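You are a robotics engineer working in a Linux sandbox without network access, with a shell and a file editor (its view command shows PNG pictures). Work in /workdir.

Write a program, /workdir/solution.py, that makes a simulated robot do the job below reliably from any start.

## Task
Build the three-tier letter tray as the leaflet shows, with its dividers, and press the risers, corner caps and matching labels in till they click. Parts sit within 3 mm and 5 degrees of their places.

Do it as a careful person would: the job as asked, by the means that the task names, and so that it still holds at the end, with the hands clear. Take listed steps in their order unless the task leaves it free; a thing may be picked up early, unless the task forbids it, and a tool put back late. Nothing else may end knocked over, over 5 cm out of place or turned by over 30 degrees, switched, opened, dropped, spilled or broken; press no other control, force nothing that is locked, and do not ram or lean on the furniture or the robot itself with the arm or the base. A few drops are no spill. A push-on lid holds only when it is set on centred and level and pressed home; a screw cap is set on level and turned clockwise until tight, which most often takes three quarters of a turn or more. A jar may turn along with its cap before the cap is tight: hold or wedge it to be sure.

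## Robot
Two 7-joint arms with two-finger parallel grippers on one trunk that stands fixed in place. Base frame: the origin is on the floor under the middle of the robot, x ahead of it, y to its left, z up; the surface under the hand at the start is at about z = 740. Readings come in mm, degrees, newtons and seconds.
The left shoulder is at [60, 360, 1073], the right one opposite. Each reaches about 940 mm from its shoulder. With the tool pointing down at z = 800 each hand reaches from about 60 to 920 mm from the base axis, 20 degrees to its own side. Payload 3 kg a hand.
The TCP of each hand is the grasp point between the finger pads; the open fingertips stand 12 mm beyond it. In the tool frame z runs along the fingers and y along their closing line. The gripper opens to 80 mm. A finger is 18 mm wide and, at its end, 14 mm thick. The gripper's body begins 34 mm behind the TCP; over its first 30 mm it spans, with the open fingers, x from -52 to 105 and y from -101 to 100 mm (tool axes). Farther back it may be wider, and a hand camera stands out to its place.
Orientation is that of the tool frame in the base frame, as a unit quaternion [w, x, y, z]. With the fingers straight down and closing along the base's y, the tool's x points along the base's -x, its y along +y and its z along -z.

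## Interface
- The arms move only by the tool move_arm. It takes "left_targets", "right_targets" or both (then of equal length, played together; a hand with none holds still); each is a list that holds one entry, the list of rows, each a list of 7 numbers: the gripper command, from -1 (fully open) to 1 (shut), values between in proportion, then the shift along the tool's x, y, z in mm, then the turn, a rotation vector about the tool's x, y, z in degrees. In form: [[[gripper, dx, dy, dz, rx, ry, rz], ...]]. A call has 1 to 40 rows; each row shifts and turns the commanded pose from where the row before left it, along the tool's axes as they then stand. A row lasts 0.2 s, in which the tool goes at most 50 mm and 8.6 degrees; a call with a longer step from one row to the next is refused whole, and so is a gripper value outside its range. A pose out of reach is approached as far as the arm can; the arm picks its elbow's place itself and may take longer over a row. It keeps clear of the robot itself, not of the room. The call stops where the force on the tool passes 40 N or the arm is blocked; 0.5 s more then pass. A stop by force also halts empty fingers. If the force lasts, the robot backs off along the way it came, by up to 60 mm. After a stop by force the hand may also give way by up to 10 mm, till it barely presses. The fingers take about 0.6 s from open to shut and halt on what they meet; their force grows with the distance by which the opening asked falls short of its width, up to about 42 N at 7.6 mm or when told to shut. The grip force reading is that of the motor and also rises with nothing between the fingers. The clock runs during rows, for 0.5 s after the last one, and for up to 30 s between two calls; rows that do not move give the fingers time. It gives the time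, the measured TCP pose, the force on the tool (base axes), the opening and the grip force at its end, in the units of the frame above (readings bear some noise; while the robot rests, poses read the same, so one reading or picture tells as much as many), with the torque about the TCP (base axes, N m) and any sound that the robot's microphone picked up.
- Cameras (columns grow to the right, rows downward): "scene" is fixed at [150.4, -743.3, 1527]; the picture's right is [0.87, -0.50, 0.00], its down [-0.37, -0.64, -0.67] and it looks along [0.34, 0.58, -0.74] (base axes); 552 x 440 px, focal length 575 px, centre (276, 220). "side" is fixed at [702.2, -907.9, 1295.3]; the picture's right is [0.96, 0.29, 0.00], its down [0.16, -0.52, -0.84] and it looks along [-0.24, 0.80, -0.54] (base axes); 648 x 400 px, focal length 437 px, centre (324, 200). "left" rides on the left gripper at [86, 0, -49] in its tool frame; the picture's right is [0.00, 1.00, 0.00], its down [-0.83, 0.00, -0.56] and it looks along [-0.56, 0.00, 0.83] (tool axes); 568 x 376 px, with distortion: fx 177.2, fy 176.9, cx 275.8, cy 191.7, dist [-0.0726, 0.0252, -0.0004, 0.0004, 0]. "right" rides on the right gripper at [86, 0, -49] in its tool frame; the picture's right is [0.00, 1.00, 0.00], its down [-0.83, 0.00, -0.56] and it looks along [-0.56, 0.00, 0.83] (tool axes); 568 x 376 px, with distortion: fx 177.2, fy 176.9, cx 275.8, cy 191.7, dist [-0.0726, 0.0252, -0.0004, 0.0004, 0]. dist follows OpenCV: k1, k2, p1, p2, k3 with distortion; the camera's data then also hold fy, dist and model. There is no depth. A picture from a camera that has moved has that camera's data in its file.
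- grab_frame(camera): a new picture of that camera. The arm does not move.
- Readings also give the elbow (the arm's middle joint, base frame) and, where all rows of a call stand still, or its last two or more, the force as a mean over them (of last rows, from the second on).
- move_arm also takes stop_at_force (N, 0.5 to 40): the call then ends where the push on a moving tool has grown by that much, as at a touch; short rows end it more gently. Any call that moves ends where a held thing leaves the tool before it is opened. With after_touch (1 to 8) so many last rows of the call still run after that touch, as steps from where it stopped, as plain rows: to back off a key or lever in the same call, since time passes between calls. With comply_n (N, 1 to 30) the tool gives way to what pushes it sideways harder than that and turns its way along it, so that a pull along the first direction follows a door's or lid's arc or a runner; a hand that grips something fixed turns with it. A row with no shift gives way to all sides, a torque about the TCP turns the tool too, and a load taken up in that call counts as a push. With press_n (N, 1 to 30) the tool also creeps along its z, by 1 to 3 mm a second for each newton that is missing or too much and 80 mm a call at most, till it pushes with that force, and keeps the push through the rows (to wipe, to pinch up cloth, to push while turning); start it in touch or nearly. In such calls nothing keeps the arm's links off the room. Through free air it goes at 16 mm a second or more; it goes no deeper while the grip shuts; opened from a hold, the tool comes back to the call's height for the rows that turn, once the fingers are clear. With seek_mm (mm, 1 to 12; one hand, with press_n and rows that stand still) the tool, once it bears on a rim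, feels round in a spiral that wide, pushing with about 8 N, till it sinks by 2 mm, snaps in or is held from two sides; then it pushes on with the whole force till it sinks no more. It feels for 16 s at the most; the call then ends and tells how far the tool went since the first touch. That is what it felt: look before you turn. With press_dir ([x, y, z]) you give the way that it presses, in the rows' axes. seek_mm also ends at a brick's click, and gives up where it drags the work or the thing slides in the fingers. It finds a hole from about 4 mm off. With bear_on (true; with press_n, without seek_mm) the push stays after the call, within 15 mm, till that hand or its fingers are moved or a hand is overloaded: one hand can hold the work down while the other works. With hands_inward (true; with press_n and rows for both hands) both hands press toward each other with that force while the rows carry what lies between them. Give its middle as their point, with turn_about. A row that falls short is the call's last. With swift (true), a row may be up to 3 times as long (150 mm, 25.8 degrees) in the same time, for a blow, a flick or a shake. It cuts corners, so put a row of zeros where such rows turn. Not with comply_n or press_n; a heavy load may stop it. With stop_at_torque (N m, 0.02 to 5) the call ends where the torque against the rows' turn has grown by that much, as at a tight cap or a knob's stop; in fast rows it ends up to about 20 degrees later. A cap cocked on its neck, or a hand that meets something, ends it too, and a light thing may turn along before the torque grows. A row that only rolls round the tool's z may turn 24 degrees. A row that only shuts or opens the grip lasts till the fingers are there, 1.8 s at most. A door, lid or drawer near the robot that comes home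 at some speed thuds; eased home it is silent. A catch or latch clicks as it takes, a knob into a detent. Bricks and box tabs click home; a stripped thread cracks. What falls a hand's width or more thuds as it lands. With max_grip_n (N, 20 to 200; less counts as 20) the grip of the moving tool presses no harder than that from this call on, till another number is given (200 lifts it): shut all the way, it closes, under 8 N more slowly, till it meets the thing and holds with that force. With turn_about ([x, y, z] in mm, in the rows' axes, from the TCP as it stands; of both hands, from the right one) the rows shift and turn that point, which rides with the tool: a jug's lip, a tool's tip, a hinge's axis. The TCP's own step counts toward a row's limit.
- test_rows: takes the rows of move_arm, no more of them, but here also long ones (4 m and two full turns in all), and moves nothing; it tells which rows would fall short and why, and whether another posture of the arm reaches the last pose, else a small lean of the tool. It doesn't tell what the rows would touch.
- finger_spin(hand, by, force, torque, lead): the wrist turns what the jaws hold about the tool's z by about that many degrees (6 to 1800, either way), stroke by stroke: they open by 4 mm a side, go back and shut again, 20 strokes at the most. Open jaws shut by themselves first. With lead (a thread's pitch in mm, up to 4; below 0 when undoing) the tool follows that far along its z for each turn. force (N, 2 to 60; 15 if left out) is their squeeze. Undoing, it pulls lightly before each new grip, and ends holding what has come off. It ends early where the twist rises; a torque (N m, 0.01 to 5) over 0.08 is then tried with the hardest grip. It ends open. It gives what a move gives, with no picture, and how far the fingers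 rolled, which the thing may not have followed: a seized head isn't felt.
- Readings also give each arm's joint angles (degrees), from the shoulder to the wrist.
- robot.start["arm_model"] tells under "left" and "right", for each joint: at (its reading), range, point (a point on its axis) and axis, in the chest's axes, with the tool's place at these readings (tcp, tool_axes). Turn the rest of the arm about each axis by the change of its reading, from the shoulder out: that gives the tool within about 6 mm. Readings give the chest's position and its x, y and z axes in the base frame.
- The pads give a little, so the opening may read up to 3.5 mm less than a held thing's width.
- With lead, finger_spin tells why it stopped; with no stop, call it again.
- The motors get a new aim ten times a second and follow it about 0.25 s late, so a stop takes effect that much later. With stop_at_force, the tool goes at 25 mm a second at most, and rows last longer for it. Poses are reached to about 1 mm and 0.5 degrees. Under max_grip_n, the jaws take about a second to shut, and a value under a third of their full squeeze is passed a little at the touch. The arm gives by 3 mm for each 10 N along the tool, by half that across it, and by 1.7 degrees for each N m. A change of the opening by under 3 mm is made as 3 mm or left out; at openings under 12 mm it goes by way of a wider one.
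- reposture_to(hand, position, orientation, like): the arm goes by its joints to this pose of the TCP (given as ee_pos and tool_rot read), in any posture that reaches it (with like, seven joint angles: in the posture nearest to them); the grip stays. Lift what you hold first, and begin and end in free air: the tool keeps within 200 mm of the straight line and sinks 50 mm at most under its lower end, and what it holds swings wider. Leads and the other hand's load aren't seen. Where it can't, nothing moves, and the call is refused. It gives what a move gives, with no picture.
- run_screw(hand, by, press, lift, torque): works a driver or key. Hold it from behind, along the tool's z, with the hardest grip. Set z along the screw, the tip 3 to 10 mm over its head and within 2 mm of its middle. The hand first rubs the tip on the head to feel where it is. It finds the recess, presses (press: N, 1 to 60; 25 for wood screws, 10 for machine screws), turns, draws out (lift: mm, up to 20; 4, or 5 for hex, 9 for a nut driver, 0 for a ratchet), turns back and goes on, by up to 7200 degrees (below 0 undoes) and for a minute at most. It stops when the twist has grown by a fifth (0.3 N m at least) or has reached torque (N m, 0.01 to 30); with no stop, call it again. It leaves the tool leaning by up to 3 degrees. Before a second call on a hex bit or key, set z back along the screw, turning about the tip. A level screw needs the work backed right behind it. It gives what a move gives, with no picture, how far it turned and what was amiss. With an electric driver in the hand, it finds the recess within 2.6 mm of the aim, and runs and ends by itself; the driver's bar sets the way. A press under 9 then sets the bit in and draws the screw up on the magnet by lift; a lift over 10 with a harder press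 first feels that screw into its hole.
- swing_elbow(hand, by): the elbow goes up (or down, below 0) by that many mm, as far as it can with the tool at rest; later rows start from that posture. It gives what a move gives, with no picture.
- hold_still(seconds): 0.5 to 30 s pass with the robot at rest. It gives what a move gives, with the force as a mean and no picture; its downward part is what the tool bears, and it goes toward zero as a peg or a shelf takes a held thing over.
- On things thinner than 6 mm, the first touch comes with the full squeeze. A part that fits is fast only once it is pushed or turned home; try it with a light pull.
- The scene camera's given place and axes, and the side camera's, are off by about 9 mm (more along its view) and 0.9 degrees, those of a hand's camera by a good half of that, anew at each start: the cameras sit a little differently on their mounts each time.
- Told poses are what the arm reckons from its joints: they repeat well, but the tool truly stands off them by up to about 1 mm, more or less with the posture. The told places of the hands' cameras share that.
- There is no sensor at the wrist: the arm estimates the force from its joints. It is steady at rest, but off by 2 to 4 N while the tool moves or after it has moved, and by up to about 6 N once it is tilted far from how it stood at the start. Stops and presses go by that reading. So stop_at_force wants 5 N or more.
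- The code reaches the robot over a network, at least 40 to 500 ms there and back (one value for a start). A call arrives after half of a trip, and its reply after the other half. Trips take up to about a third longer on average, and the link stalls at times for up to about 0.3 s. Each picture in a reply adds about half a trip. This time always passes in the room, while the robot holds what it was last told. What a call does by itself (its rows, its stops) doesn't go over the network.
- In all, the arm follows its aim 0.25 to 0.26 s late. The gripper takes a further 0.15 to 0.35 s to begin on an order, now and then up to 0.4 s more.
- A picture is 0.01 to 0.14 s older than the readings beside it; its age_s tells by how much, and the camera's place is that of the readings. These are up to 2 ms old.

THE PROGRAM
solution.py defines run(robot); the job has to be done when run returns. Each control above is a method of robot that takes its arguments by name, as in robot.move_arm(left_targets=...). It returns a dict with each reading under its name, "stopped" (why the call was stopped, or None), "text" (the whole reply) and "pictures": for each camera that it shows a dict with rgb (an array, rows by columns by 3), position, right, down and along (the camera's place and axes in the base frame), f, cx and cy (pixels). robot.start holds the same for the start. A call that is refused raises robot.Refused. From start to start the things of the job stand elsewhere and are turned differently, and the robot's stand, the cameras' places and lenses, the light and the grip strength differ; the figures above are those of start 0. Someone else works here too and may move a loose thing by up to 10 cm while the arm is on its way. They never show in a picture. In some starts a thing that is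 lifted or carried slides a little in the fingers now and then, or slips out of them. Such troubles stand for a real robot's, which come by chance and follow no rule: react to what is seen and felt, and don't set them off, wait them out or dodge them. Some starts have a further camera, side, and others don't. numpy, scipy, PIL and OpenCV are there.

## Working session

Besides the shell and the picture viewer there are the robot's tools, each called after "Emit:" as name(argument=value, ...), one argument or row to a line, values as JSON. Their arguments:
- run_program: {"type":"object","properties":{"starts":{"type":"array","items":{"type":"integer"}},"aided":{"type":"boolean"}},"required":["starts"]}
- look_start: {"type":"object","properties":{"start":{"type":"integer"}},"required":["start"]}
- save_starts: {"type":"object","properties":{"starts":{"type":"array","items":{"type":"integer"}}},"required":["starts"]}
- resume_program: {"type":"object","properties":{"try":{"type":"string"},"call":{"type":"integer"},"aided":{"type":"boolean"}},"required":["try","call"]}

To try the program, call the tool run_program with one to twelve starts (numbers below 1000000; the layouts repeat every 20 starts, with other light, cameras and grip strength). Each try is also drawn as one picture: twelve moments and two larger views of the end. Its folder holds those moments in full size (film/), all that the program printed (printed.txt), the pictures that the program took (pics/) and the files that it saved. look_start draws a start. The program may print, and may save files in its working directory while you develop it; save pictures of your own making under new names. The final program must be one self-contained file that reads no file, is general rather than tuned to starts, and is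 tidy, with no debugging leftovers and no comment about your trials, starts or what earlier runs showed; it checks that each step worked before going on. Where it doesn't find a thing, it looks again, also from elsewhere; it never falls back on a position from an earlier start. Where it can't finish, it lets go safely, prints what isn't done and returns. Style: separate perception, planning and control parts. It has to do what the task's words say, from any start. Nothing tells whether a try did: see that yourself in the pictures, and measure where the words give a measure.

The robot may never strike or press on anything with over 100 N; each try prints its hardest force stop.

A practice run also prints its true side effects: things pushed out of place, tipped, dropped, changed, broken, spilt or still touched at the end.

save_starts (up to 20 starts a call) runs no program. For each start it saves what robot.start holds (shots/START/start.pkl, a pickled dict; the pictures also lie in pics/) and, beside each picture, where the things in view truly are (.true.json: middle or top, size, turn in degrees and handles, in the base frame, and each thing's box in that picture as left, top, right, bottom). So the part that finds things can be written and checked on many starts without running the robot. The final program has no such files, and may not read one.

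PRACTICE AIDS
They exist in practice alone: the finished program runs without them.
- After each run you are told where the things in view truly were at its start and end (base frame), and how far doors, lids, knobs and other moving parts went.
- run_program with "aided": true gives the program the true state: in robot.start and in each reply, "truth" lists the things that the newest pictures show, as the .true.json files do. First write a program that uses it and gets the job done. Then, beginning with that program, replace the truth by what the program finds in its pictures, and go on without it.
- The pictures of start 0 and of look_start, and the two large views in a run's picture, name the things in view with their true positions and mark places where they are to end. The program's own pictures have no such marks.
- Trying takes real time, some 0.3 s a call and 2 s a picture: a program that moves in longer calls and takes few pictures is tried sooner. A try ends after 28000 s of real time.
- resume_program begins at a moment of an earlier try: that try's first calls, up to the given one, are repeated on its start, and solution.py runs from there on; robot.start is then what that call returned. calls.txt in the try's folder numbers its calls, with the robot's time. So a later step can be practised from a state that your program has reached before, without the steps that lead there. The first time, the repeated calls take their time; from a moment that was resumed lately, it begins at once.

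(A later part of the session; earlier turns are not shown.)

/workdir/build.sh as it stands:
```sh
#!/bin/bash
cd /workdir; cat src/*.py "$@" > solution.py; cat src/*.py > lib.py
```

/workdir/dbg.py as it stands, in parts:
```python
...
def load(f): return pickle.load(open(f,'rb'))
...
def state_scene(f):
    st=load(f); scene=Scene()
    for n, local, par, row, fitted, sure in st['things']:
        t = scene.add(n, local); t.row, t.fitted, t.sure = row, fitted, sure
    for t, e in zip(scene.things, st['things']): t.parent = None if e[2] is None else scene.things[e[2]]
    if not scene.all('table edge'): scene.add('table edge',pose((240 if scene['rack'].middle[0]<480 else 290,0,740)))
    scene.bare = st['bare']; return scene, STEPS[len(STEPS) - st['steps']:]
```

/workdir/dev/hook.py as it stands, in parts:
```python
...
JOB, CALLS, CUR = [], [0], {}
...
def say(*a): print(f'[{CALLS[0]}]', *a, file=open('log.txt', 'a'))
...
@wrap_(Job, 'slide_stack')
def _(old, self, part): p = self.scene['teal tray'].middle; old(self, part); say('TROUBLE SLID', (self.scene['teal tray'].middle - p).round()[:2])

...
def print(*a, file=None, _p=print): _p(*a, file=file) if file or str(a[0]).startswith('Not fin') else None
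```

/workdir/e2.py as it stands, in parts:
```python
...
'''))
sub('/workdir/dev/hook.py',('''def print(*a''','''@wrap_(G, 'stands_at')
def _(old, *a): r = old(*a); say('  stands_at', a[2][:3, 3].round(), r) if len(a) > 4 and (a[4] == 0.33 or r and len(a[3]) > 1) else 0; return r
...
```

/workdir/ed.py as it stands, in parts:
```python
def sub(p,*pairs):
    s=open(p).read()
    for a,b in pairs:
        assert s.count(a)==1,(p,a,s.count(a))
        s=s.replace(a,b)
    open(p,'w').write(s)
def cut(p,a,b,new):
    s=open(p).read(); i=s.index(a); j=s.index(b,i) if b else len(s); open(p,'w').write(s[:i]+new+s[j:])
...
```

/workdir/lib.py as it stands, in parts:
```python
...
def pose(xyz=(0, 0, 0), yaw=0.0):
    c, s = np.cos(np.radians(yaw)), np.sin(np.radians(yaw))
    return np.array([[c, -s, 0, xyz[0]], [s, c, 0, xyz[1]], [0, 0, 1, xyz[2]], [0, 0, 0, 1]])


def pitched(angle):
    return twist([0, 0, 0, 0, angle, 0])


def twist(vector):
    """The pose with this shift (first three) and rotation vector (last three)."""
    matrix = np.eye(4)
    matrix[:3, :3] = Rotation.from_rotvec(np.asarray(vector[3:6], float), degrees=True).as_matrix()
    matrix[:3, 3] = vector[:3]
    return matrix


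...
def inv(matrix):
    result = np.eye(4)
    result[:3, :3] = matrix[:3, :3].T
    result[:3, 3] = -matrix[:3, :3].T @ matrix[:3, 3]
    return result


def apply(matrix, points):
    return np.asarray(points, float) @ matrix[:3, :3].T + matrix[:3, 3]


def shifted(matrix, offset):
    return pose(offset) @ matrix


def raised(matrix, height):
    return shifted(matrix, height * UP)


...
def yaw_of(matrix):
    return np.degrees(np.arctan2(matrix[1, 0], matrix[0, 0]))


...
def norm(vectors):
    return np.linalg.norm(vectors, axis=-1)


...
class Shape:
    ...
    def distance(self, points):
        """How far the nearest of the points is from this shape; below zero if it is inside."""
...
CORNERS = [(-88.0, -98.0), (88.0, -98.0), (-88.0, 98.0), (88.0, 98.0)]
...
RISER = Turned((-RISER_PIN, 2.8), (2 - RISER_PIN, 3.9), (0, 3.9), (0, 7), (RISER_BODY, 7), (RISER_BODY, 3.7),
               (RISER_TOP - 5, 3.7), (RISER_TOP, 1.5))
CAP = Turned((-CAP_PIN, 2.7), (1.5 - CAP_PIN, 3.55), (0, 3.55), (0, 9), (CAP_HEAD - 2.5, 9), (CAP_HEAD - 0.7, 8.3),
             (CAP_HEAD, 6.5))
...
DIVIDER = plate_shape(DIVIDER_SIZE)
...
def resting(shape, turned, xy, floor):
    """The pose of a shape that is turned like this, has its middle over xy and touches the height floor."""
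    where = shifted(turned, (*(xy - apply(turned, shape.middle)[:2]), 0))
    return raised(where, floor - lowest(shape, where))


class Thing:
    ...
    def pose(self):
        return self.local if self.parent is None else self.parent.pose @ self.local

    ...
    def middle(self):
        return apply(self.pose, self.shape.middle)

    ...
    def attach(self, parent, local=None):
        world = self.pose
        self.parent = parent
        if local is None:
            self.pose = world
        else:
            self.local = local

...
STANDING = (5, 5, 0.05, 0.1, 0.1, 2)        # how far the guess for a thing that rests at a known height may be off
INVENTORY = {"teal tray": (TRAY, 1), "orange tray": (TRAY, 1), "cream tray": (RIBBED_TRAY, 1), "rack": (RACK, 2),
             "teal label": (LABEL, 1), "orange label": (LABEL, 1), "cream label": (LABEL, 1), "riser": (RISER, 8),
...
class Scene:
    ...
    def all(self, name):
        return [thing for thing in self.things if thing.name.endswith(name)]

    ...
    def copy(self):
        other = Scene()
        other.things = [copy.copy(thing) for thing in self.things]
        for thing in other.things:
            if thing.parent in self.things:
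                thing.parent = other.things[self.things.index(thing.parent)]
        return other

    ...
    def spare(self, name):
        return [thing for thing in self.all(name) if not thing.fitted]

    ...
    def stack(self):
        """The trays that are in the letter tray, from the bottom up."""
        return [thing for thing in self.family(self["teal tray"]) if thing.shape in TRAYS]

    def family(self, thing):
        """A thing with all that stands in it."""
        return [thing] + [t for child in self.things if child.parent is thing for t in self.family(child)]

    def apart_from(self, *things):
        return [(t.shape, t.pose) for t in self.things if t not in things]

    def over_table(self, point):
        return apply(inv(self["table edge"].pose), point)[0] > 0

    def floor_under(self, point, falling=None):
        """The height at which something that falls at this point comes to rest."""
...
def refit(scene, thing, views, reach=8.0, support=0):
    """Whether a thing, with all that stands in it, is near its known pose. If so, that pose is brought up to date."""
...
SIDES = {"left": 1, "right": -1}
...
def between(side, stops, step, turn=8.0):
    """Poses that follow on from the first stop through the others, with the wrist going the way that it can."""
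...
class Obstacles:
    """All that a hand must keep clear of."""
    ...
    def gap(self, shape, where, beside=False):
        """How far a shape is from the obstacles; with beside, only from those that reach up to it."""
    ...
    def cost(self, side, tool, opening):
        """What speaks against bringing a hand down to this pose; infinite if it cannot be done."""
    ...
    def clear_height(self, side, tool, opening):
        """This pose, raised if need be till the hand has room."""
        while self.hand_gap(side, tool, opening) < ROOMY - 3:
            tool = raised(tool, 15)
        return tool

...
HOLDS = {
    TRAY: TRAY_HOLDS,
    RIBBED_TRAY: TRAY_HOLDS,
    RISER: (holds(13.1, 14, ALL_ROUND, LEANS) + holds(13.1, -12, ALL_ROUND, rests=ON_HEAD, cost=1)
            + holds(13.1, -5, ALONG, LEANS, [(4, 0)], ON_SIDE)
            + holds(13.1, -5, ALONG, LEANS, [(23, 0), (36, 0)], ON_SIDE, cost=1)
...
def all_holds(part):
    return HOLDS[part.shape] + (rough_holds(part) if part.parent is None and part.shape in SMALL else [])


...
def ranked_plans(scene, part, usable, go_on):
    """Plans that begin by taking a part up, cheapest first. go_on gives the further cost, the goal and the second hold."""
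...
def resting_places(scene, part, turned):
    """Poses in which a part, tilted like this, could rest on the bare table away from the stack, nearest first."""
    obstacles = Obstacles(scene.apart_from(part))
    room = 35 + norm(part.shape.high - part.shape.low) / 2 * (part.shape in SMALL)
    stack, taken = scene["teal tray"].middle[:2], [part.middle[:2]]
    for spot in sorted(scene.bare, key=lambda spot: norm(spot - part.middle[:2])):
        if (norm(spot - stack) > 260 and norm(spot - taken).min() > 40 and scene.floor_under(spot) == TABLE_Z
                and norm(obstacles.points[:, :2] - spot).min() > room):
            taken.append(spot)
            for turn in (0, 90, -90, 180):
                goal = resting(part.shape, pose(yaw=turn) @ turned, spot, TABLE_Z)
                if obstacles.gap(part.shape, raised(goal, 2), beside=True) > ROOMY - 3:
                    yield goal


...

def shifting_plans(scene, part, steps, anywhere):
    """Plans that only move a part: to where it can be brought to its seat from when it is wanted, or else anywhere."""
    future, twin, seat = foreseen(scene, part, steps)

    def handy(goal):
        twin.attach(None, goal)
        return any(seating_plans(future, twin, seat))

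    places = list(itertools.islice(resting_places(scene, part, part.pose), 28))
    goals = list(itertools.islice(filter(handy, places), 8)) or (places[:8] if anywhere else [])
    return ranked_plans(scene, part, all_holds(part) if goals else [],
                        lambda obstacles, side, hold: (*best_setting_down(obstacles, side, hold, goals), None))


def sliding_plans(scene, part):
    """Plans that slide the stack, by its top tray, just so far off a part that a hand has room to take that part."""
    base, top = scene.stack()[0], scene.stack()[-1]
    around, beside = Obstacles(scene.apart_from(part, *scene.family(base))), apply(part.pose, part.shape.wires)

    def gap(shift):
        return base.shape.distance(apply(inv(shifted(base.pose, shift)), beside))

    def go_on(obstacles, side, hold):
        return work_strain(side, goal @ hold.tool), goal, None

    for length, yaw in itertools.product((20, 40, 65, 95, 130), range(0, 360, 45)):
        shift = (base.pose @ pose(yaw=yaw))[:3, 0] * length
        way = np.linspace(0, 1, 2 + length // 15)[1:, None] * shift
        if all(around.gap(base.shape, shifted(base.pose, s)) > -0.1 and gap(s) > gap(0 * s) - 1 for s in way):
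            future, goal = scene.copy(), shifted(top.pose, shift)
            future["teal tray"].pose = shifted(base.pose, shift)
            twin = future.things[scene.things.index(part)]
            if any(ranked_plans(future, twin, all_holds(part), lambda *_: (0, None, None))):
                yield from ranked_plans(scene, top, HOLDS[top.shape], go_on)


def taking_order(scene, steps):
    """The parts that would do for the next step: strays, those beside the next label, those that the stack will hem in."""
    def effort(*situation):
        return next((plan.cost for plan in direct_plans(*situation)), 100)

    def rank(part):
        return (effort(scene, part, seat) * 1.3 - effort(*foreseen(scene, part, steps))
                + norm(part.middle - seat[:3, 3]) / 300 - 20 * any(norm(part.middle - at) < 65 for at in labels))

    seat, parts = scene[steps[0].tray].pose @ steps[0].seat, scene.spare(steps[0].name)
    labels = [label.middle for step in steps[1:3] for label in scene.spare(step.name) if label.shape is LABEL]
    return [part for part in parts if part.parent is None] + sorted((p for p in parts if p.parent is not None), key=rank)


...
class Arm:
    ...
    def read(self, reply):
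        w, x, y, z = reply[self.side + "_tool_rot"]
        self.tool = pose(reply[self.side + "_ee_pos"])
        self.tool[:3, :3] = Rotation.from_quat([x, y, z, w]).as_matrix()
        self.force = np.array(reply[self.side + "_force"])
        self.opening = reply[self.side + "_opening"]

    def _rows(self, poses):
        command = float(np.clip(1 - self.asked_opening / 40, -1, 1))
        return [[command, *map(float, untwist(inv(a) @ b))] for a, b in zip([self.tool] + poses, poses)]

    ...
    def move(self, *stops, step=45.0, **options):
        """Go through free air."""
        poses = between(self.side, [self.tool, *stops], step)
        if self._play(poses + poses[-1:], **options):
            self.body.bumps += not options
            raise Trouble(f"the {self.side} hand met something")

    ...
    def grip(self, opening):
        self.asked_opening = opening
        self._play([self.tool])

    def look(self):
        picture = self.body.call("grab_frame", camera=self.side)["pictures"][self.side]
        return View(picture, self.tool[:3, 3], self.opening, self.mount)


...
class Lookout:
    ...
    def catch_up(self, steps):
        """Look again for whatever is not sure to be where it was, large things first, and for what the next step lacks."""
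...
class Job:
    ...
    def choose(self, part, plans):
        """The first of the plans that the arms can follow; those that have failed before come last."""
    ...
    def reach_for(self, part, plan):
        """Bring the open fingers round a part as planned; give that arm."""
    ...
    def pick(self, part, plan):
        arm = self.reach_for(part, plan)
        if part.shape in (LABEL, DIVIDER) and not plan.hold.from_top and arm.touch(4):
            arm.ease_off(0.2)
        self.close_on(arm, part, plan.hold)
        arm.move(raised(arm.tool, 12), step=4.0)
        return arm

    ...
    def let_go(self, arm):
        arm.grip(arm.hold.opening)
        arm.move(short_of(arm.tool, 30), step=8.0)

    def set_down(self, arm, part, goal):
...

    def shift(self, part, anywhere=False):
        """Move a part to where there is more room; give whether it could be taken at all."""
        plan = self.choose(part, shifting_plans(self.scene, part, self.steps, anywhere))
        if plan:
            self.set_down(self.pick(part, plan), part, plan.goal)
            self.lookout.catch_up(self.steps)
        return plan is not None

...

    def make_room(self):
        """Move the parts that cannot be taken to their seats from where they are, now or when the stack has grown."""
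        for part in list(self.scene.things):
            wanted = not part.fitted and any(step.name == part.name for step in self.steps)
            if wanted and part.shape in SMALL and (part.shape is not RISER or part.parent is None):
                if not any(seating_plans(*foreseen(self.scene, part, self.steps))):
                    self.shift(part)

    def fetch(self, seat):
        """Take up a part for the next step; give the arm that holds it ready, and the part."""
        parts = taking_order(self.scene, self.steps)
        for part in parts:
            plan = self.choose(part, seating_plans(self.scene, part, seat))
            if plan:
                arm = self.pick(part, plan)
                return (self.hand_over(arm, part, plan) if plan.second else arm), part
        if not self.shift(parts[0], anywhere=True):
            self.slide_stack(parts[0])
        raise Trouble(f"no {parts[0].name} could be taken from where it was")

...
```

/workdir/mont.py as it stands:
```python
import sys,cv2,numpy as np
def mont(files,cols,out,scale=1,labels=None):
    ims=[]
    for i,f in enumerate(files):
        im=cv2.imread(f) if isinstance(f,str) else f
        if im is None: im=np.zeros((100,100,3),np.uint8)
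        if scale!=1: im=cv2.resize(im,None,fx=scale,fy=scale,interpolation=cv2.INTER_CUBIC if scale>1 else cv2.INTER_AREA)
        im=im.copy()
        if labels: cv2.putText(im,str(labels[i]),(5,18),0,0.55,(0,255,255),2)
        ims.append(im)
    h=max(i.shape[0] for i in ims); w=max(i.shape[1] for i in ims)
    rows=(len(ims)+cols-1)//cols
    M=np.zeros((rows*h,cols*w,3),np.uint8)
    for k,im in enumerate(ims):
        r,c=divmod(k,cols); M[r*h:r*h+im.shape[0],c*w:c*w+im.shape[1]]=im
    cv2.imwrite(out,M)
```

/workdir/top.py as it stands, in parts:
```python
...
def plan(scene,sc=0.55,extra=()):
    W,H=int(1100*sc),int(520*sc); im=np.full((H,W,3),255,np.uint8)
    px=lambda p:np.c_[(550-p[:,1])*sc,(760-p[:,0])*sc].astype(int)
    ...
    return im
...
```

```bash
cd /workdir && cat > t75.py <<'E'
# Monte Carlo: can a dropped part be taken up again?  -> t75.pkl
from dbg import *
import sys,time,glob,multiprocessing as mp
def sample(seed):
    rng=np.random.default_rng(seed)
    while True:
        d=rng.choice(sorted(glob.glob('runs/028_start3*'))); fs=sorted(glob.glob(d+'/state*.pkl')); f=rng.choice(fs)
        sc,steps=state_scene(f); st=steps[0]
        if 'tray' in st.name or '315' in d or any(not t.sure for t in sc.things) or not sc.spare(st.name): continue
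        parts=sc.spare(st.name); part=parts[rng.integers(len(parts))]; seat=(sc[st.tray].pose@st.seat)[:2,3]; a=part.middle[:2]
        ob=Obstacles(sc.apart_from(part)); base=a+(seat-a)*rng.uniform(0,1)
        for _ in range(300):
            xy=base+rng.normal(0,45 if part.shape is CAP else 25,2)
            tilt={RISER:pitched(-90),CAP:pitched(rng.choice([50,50,90,180]))}.get(part.shape,twist([0,0,0,90,0,0]))
            yaw=yaw_of(part.pose)+rng.normal(0,25) if part.shape is DIVIDER else rng.uniform(0,360)
            w=resting(part.shape,pose(yaw=yaw)@tilt,xy,sc.floor_under(xy))
            if sc.over_table((*xy,740)) and min(s.distance(apply(inv(p)@raised(w,1),part.shape.skin)) for s,p in sc.apart_from(part))>0.3:
                part.attach(None,w); return f,sc,steps,part
def trial(seed):
    f,sc,steps,part=sample(seed); t=time.time()
    r='take' if any(ranked_plans(sc,part,all_holds(part),lambda *_:(0,None,None))) else 'slide' if any(sliding_plans(sc,part)) else 'none'
    return seed,part.name.split()[-1],len(sc.stack()),r,round(time.time()-t)
if __name__=='__main__':
    seeds=range(int(sys.argv[1])) if len(sys.argv)<3 else [x[0] for x in load('t75.pkl') if x[3]!='take']
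    R=mp.Pool(2).map(trial,seeds,1)
    if len(sys.argv)<3: pickle.dump(R,open('t75.pkl','wb'))
    for k in sorted({r[1:3] for r in R}): print(k,dict(collections.Counter(r[3] for r in R if r[1:3]==k)))
    print('none',[(r[0],r[1],r[4]) for r in R if r[3]=='none'])
E
time OMP_NUM_THREADS=1 python t75.py 500
```

```text
Still running in the background as job /tmp/bash_jobs.1000/abf4b0789603 (pid 11198).
```

```bash
cat /tmp/bash_jobs.1000/abf4b0789603/stdout /tmp/bash_jobs.1000/abf4b0789603/stderr
```

```text
('cap', 3) {'take': 97, 'none': 17, 'slide': 15}
('divider', 3) {'take': 60, 'slide': 1, 'none': 1}
('label', 1) {'take': 20}
('label', 2) {'take': 27, 'slide': 2}
('label', 3) {'take': 22, 'slide': 9}
('riser', 1) {'take': 100, 'none': 1, 'slide': 5}
('riser', 2) {'take': 77, 'none': 16, 'slide': 30}
none [(15, 'cap', 29), (16, 'riser', 16), (71, 'riser', 22), (83, 'riser', 17), (89, 'cap', 20), (100, 'cap', 29), (115, 'cap', 21), (140, 'cap', 17), (159, 'riser', 15), (201, 'riser', 19), (225, 'riser', 11), (228, 'cap', 16), (276, 'cap', 11), (290, 'riser', 14), (320, 'cap', 41), (322, 'riser', 15), (327, 'cap', 14), (331, 'riser', 21), (349, 'riser', 14), (350, 'divider', 4), (360, 'cap', 34), (363, 'cap', 44), (366, 'riser', 16), (372, 'cap', 30), (392, 'riser', 18), (396, 'riser', 10), (399, 'cap', 21), (423, 'riser', 14), (433, 'riser', 11), (442, 'riser', 22), (459, 'cap', 23), (472, 'riser', 22), (473, 'cap', 46), (486, 'cap', 23), (494, 'cap', 36)]

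real	11m14.061s
user	20m59.027s
sys	0m38.658s
```

```bash
cd /workdir && cat > t76.py <<'E'
from t75 import *
import top
R=[r for r in load('t75.pkl') if r[3]==sys.argv[1]] if not sys.argv[1].isdigit() else [(int(a),) for a in sys.argv[1:]]
ims=[]
for r in R[:24]:
    f,sc,steps,part=sample(r[0]); im=top.plan(sc,0.6); c=sc['teal tray'].middle; px=lambda p:(int((550-p[1])*.6),int((760-p[0])*.6))
    cv2.circle(im,px(part.middle),22,(0,0,255)); x,y=px(c); im=np.pad(im,((0,40),(0,0),(0,0)),constant_values=255)[40:310,x-130:x+130].copy(); cv2.putText(im,f'{r[0]} t{len(sc.stack())} z{part.middle[2]:.0f}',(4,14),0,0.5,(0,0,0)); ims.append(im)
while len(ims)%6: ims.append(ims[0]*0)
cv2.imwrite('v/a.png',np.vstack([np.hstack(ims[k:k+6]) for k in range(0,len(ims),6)]))
E
python t76.py none
```

```text
(no output)
```

View /workdir/v/a.png

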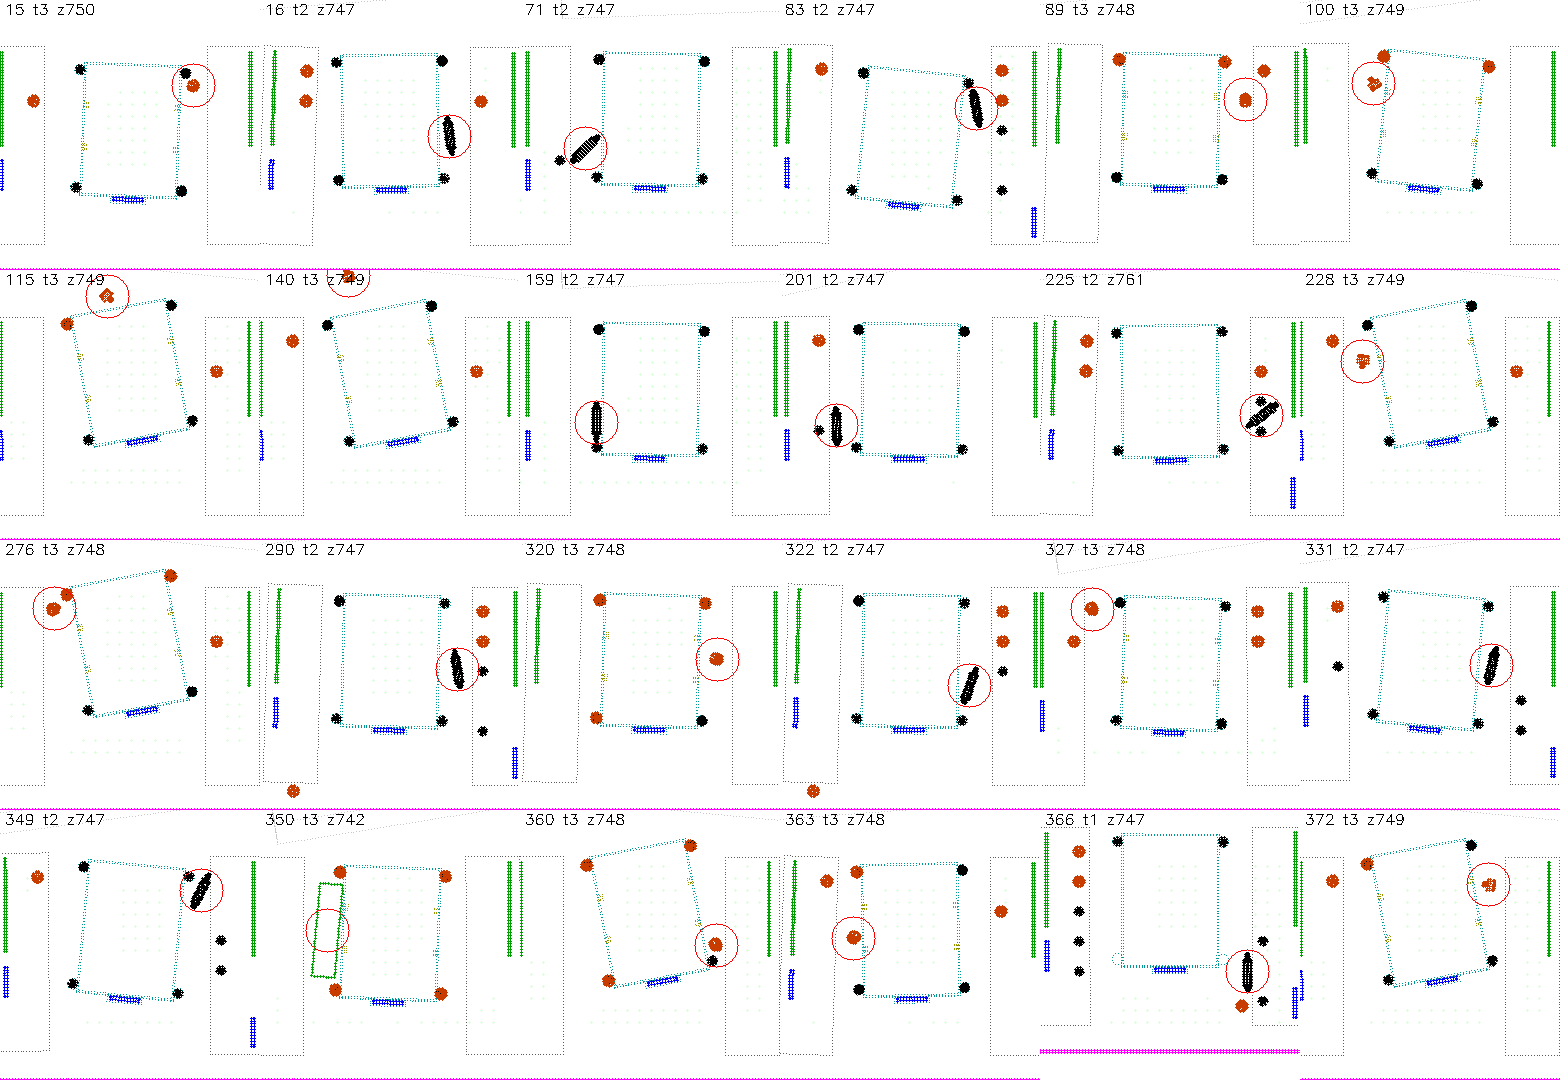

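```bash
cd /workdir && cat ed.py && python - <<'E'
from ed import *
cut(P,"def sliding_plans(scene, part):","def taking_order(",'''def sliding_way(scene, around, shift):
    """The stops by which the stack can slide by a shift between the racks, clear of what is around it; or None."""
    base, along = scene["teal tray"], scene["rack"].pose[:3, 0]

    def clear(step):
        where = shifted(base.pose, step)
        feet = apply(where, [(1.1 * x, 1.1 * y, 0) for x, y in CORNERS])
        return all(map(scene.over_table, feet)) and around.gap(base.shape, where) > min(start - 0.5, 1.9)

    start = around.gap(base.shape, base.pose)
    for corner in (shift / 2, shift - along * (shift @ along), along * (shift @ along)):
        legs = [np.linspace(a, b, 2 + int(norm(b - a) / 8)) for a, b in ((shift, corner), (corner, 0 * shift))]
        if all(map(clear, np.vstack(legs))):
            return [corner, shift]
    return None


def freeing_shifts(scene, part):
    """Shifts of the stack after which a hand has room to take a part, best first."""
    stack, found = scene.family(scene["teal tray"]), []
    around, without = Obstacles(scene.apart_from(*stack)), scene.copy()
    twin = without.things[scene.things.index(part)]
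    without.things = [copied for copied, thing in zip(without.things, scene.things) if thing not in stack]
    plans = list(ranked_plans(without, twin, all_holds(part), lambda *_: (0, None, None)))
    for along, across in itertools.product((0, -25, 25, -55, 55, -90, 90, -125, 125), range(-56, 57, 8)):
        shift, best = scene["rack"].pose[:3, :2] @ (along, across), np.inf
        if sliding_way(scene, around, shift):
            obstacles = Obstacles([(thing.shape, shifted(thing.pose, shift)) for thing in stack])
            for plan in itertools.takewhile(lambda plan: plan.cost < best, plans):
                best = min(best, plan.cost + obstacles.cost(plan.side, part.pose @ plan.hold.tool, plan.hold.opening))
            found.append((best + norm(shift) / 20, shift))
    return [shift for cost, shift in sorted(found, key=lambda entry: entry[0]) if np.isfinite(cost) and norm(shift)]


def sliding_plans(scene, shift):
    """Plans that slide the stack by its top tray."""
    top = scene.stack()[-1]
    goal = shifted(top.pose, shift)
    around = Obstacles(scene.apart_from(*scene.family(scene["teal tray"])))
    return ranked_plans(scene, top, HOLDS[top.shape],
                        lambda _, side, hold: (around.cost(side, goal @ hold.tool, hold.opening), goal, None))


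''')
sub('t75.py',("any(sliding_plans(sc,part))","any(any(sliding_plans(sc,s)) for s in freeing_shifts(sc,part)[:4])"))
E
./build.sh; time OMP_NUM_THREADS=1 timeout 570 python t75.py 500 again
```

```text
def sub(p,*pairs):
    s=open(p).read()
    for a,b in pairs:
        assert s.count(a)==1,(p,a,s.count(a))
        s=s.replace(a,b)
    open(p,'w').write(s)
def cut(p,a,b,new):
    s=open(p).read(); i=s.index(a); j=s.index(b,i) if b else len(s); open(p,'w').write(s[:i]+new+s[j:])
G,V,S,P,C,L,J=('/workdir/src/'+n+'.py' for n in ('10_geometry','20_vision','30_scene','40_planning','50_control','55_lookout','60_job'))
real	9m30.010s
user	0m0.519s
sys	0m0.051s
```

```bash
cd /workdir && pkill -f t75.py; cat > t77.py <<'E'
from t75 import *
import cProfile,pstats
for seed in map(int,sys.argv[1:]):
    f,sc,steps,part=sample(seed); t=time.time()
    pr=cProfile.Profile(); pr.enable(); S=freeing_shifts(sc,part); pr.disable()
    print(seed,part.name,round(time.time()-t),[s[:2].round().tolist() for s in S[:5]],[any(sliding_plans(sc,s)) for s in S[:2]])
pstats.Stats(pr).sort_stats('cumtime').print_stats(9)
E
OMP_NUM_THREADS=1 python t77.py 15 16 2>&1 | grep -v "^$" | cut -c1-150
```

```text
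15 cap 18 [[-90.0, 16.0], [-90.0, 24.0], [-90.0, 32.0], [-90.0, 40.0], [-90.0, 8.0]] [True, True]
16 riser 14 [] []
         3749566 function calls (3748722 primitive calls) in 14.341 seconds
   Ordered by: cumulative time
   List reduced from 167 to 9 due to restriction <9>
   ncalls  tottime  percall  cumtime  percall filename:lineno(function)
        1    0.105    0.105   14.342   14.342 /workdir/lib.py:1741(freeing_shifts)
    18379    0.267    0.000   13.709    0.001 /workdir/lib.py:1470(cost)
    21683    0.188    0.000   11.580    0.001 /workdir/lib.py:1460(hand_gap)
    31382    3.291    0.000   11.110    0.000 /workdir/lib.py:1449(gap)
    31382    4.704    0.000    5.397    0.000 /workdir/lib.py:231(distance)
      826    0.017    0.000    2.112    0.003 /workdir/lib.py:1589(ranked_plans)
   327029    1.887    0.000    1.887    0.000 {method 'reduce' of 'numpy.ufunc' objects}
    20755    0.033    0.000    1.139    0.000 /workdir/lib.py:1405(work_strain)
    31382    0.022    0.000    1.029    0.000 {method 'all' of 'numpy.ndarray' objects}
```

```bash
cd /workdir && time OMP_NUM_THREADS=1 python t75.py 500 again > t75.out 2>&1
```

```text
Still running in the background as job /tmp/bash_jobs.1000/0fe3825fb1f1 (pid 11432).
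```

```bash
cd /workdir && cat t75.out; python t76.py $(tail -1 t75.out | grep -o "([0-9]*," | tr -d '(,')
```

```text
('cap', 3) {'slide': 27, 'none': 5}
('divider', 3) {'slide': 2}
('label', 2) {'slide': 2}
('label', 3) {'slide': 9}
('riser', 1) {'none': 1, 'slide': 5}
('riser', 2) {'none': 9, 'slide': 37}
none [(16, 'riser', 14), (19, 'riser', 6), (159, 'riser', 35), (201, 'riser', 4), (225, 'riser', 4), (228, 'cap', 23), (290, 'riser', 8), (327, 'cap', 6), (360, 'cap', 9), (363, 'cap', 33), (366, 'riser', 2), (396, 'riser', 4), (433, 'riser', 3), (442, 'riser', 7), (473, 'cap', 39)]
```

View /workdir/v/a.png

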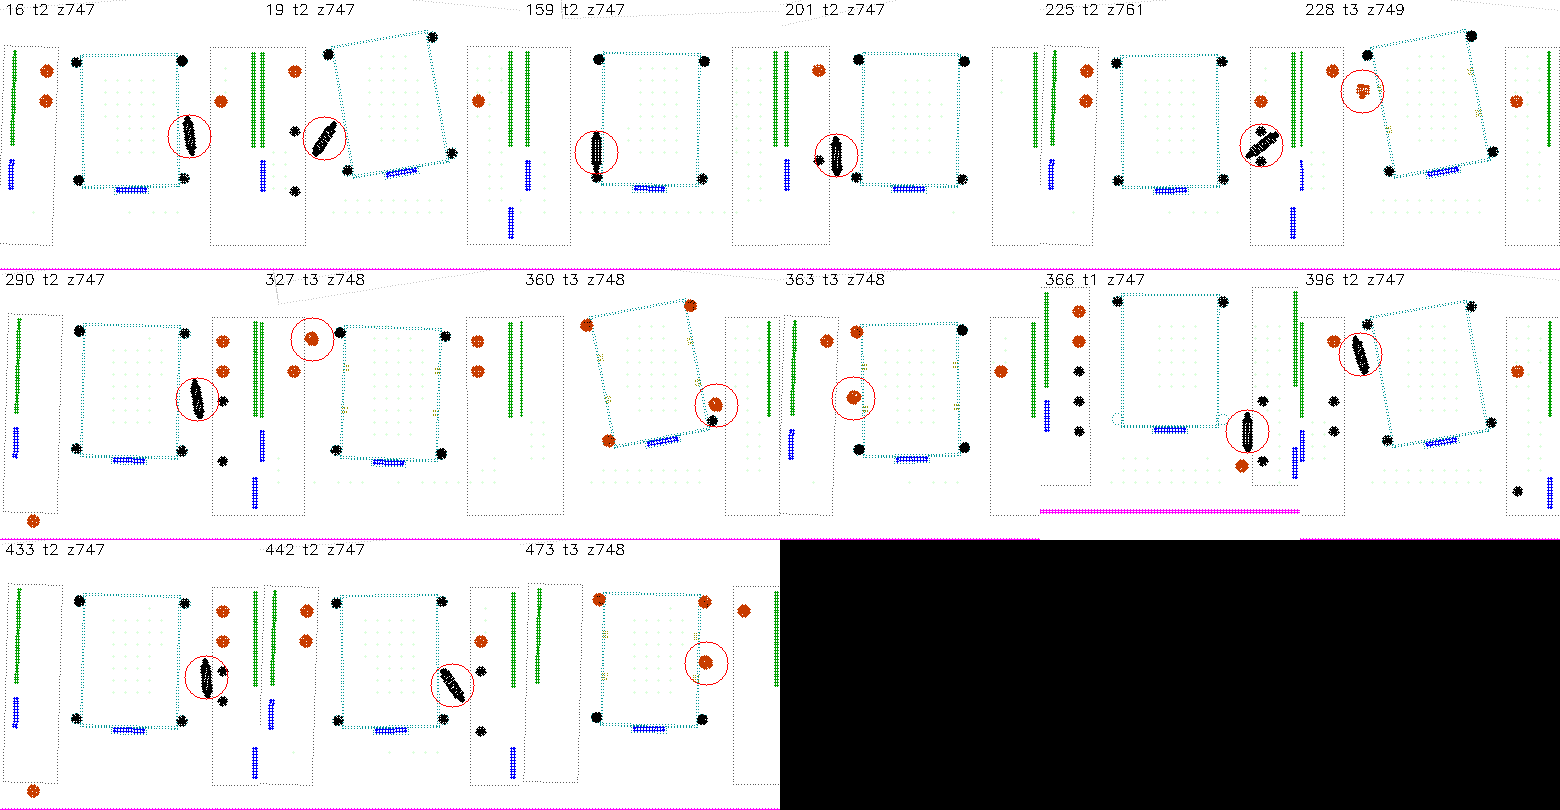

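```bash
cd /workdir && python - <<'E'
from ed import *
sub(P,("def sliding_way(scene, around, shift):","def sliding_way(scene, shift):"),
('''    """The stops by which the stack can slide by a shift between the racks, clear of what is around it; or None."""
    base, along = scene["teal tray"], scene["rack"].pose[:3, 0]
''','''    """The stops by which the stack can slide by a shift between the racks, or None."""
    base, along = scene["teal tray"], scene["rack"].pose[:3, 0]
    around = Obstacles(scene.apart_from(*scene.family(base)))
'''),
('''    """Shifts of the stack after which a hand has room to take a part, best first."""
    stack, found = scene.family(scene["teal tray"]), []
    around, without = Obstacles(scene.apart_from(*stack)), scene.copy()
''','''    """Shifts of the stack that give a hand more room to take a part, best first."""
    stack, without, found = scene.family(scene["teal tray"]), scene.copy(), []
'''),
("(0, -25, 25, -55, 55, -90, 90, -125, 125), range(-56, 57, 8)","range(-120, 121, 24), range(-56, 57, 8)"),
("if sliding_way(scene, around, shift):","if sliding_way(scene, shift):"),
("    return [shift for cost, shift in sorted(found, key=lambda entry: entry[0]) if np.isfinite(cost) and norm(shift)]\n",
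"    unmoved = min(cost for cost, shift in found if not shift.any())\n    return [shift for cost, shift in sorted(found, key=lambda entry: entry[0]) if cost < unmoved]\n"),
("        return all(map(scene.over_table, feet)) and around.gap(base.shape, where) > min(start - 0.5, 1.9)","        return not step.any() or all(map(scene.over_table, feet)) and around.gap(base.shape, where) > min(start - 0.5, 1.9)"),
("if (norm(spot - stack) > 260 and","if (abs(spot - stack)[1] > 250 and"),
("def shifting_plans(scene, part, steps, anywhere):","def shifting_plans(scene, part, steps, urgent):"),
("or else anywhere.","or if urgent anywhere."),("(places[:8] if anywhere else [])","(places[:8] if urgent else [])"))
cut(J,"    def shift(self, part, anywhere=False):","    def make_room(self):",'''    def shift(self, part, urgent):
        """Move a part to where there is more room; give whether it could be taken at all."""
        plan = self.choose(part, shifting_plans(self.scene, part, self.steps, urgent))
        if plan:
            self.set_down(self.pick(part, plan), part, plan.goal)
            self.lookout.catch_up(self.steps)
        return plan is not None

    def slide_stack(self, shift):
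        """Slide the stack over the table by its top tray; give whether there was a way to."""
        base, top = self.scene.stack()[0], self.scene.stack()[-1]
        way = sliding_way(self.scene, shift)
        plan = way and self.choose(top, sliding_plans(self.scene, shift))
        if not plan:
            return False
        arm = self.reach_for(top, plan)
        arm.grip(0)
        arm.hold, start, top.sure = plan.hold, arm.tool, False
        try:
            arm.move(*(shifted(start, stop) for stop in way), step=4.0, stop_at_force=15)
        finally:
            base.pose = shifted(base.pose, (arm.tool - start)[:3, 3] * (1, 1, 0))
            self.let_go(arm)
        top.sure = refit(self.scene, top, [arm.look()])
        self.lookout.catch_up(self.steps)
        return True

    def dislodge(self, part, urgent):
        """Move a part to where there is more room. If the stack hems it in, that is slid aside meanwhile."""
        base = self.scene["teal tray"]
        home = base.middle
        if not self.shift(part, urgent) and urgent and any(map(self.slide_stack, freeing_shifts(self.scene, part)[:4])):
            self.shift(part, urgent)
            any(self.slide_stack(share * (home - base.middle)) for share in (1, 0.8, 0.5))

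''')
sub(J,("                    self.shift(part)\n","                    self.dislodge(part, urgent=part.parent is None)\n"),
("        if not self.shift(parts[0], anywhere=True):\n            self.slide_stack(parts[0])\n","        self.dislodge(parts[0], urgent=True)\n"))
sub('dev/hook.py',("def _(old, self, part): p = self.scene['teal tray'].middle; old(self, part); say('TROUBLE SLID', (self.scene['teal tray'].middle - p).round()[:2])",
"def _(old, self, s): p = self.scene['teal tray'].middle; r = old(self, s); say('TROUBLE SLID', s.round()[:2], r, (self.scene['teal tray'].middle - p).round()[:2]); return r"))
E
cat dev/drops.py
```

```text
# dev only: let go of parts on purpose during a carry, to practise recovery
DROP = dict(riser=0.12, label=0.3, cap=0.2, divider=0.3, tray=0.3)
@wrap_(Job, '__init__')
def _(old, self, robot):
    old(self, robot); CUR['rng'] = np.random.default_rng(int(abs(robot.start['pictures']['left']['rgb'].astype(int).sum())) + globals().get('SALT', 0)); CUR['dropped'] = set()
@wrap_(Job, 'pick')
def _(old, self, part, plan):
    CUR['drop'] = len(self.steps) not in CUR['dropped'] and CUR['rng'].random() < DROP[part.name.split()[-1]]
    CUR['dropped'].add(len(self.steps)); return old(self, part, plan)
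@wrap_(Body, 'travel')
def _(old, self, arm, goal):
    load = self.load(arm)
    if not (load and CUR.get('drop')): return old(self, arm, goal)
    CUR['drop'] = False
    poses = between(arm.side, [arm.tool, *self.obstacles(arm).route(arm.side, arm.tool, goal, arm.opening, (load.shape, load.local))], 45.0)
    k = int(CUR['rng'].integers(1, len(poses))); poses = (poses + poses[-1:] * 3)[:k + 2]
    rows = arm._rows(poses)
    for r in rows[k - 1:]: r[0] = 1 - (arm.hold.width + 14) / 40
    for first in range(0, len(rows), 40): self.call('move_arm', **{arm.side + '_targets': [rows[first:first + 40]]})
    say('TROUBLE DROP', load.name, poses[k][:3, 3].round())
    arm.move(raised(arm.tool, 30)); arm.grip(0); raise Trouble('let go on purpose')
@wrap_(Job, 'do')
def _(old, self, step):
    try: old(self, step)
    except Lost:
        if 'tray' in step.name: raise
        say('TROUBLE SKIP', step.name)
        for p in [p for p in self.scene.strays() if p.name == step.name][:1]: self.scene.things.remove(p)
```

```bash
cd /workdir && python - <<'E'
from ed import *
cut(J,"    def slide_stack(self, shift):","        arm = self.reach_for(top, plan)\n        arm.grip(0)\n        arm.hold, start",'''    def slide_stack(self, shifts):
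        """Slide the stack by its top tray, by the first of these shifts that can be made; give whether one could."""
        base, top = self.scene.stack()[0], self.scene.stack()[-1]
        for shift in shifts:
            way = sliding_way(self.scene, shift)
            plan = way and self.choose(top, sliding_plans(self.scene, shift))
            if plan:
                break
        else:
            return False
''')
sub(J,("any(map(self.slide_stack, freeing_shifts(self.scene, part)[:4]))","self.slide_stack(freeing_shifts(self.scene, part)[:4])"),
("            any(self.slide_stack(share * (home - base.middle)) for share in (1, 0.8, 0.5))","            self.slide_stack([share * (home - base.middle) for share in (1, 0.8, 0.5)])"))
sub('dev/hook.py',("say('TROUBLE SLID', s.round()[:2], r,","say('TROUBLE SLID', len(s), r,"))
s=open('dev/drops.py').read()
s=s.replace("DROP = dict(riser=0.12, label=0.3, cap=0.2, divider=0.3, tray=0.3)","DROP = dict(riser=0.2, label=0.2, cap=0.3, divider=0.3, tray=0)")
a=s.index("    poses = between(arm.side"); b=s.index("    for first in range")
s=s[:a]+'''    base = self.scene['teal tray']; rng = CUR['rng']
    spot = base.middle + (rng.uniform(-90, 100), SIDES[arm.side] * rng.uniform(98, 112), 0); spot[2] = 790
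    t = shifted(arm.tool, spot - load.middle)
    if load.shape is DIVIDER: t = shifted(t, (base.middle[0] - spot[0], 0, 0))
    old(self, arm, self.obstacles(arm).clear_height(arm.side, t, 40)); poses = [arm.tool] * 4; k = 1
    rows = arm._rows(poses)
    for r in rows: r[0] = 1 - (arm.hold.width + 14) / 40
'''+s[b:]
open('dev/gapdrops.py','w').write(s)
E
./build.sh dev/hook.py dev/gapdrops.py; python -c "import solution"
```

```text
(no output)
```

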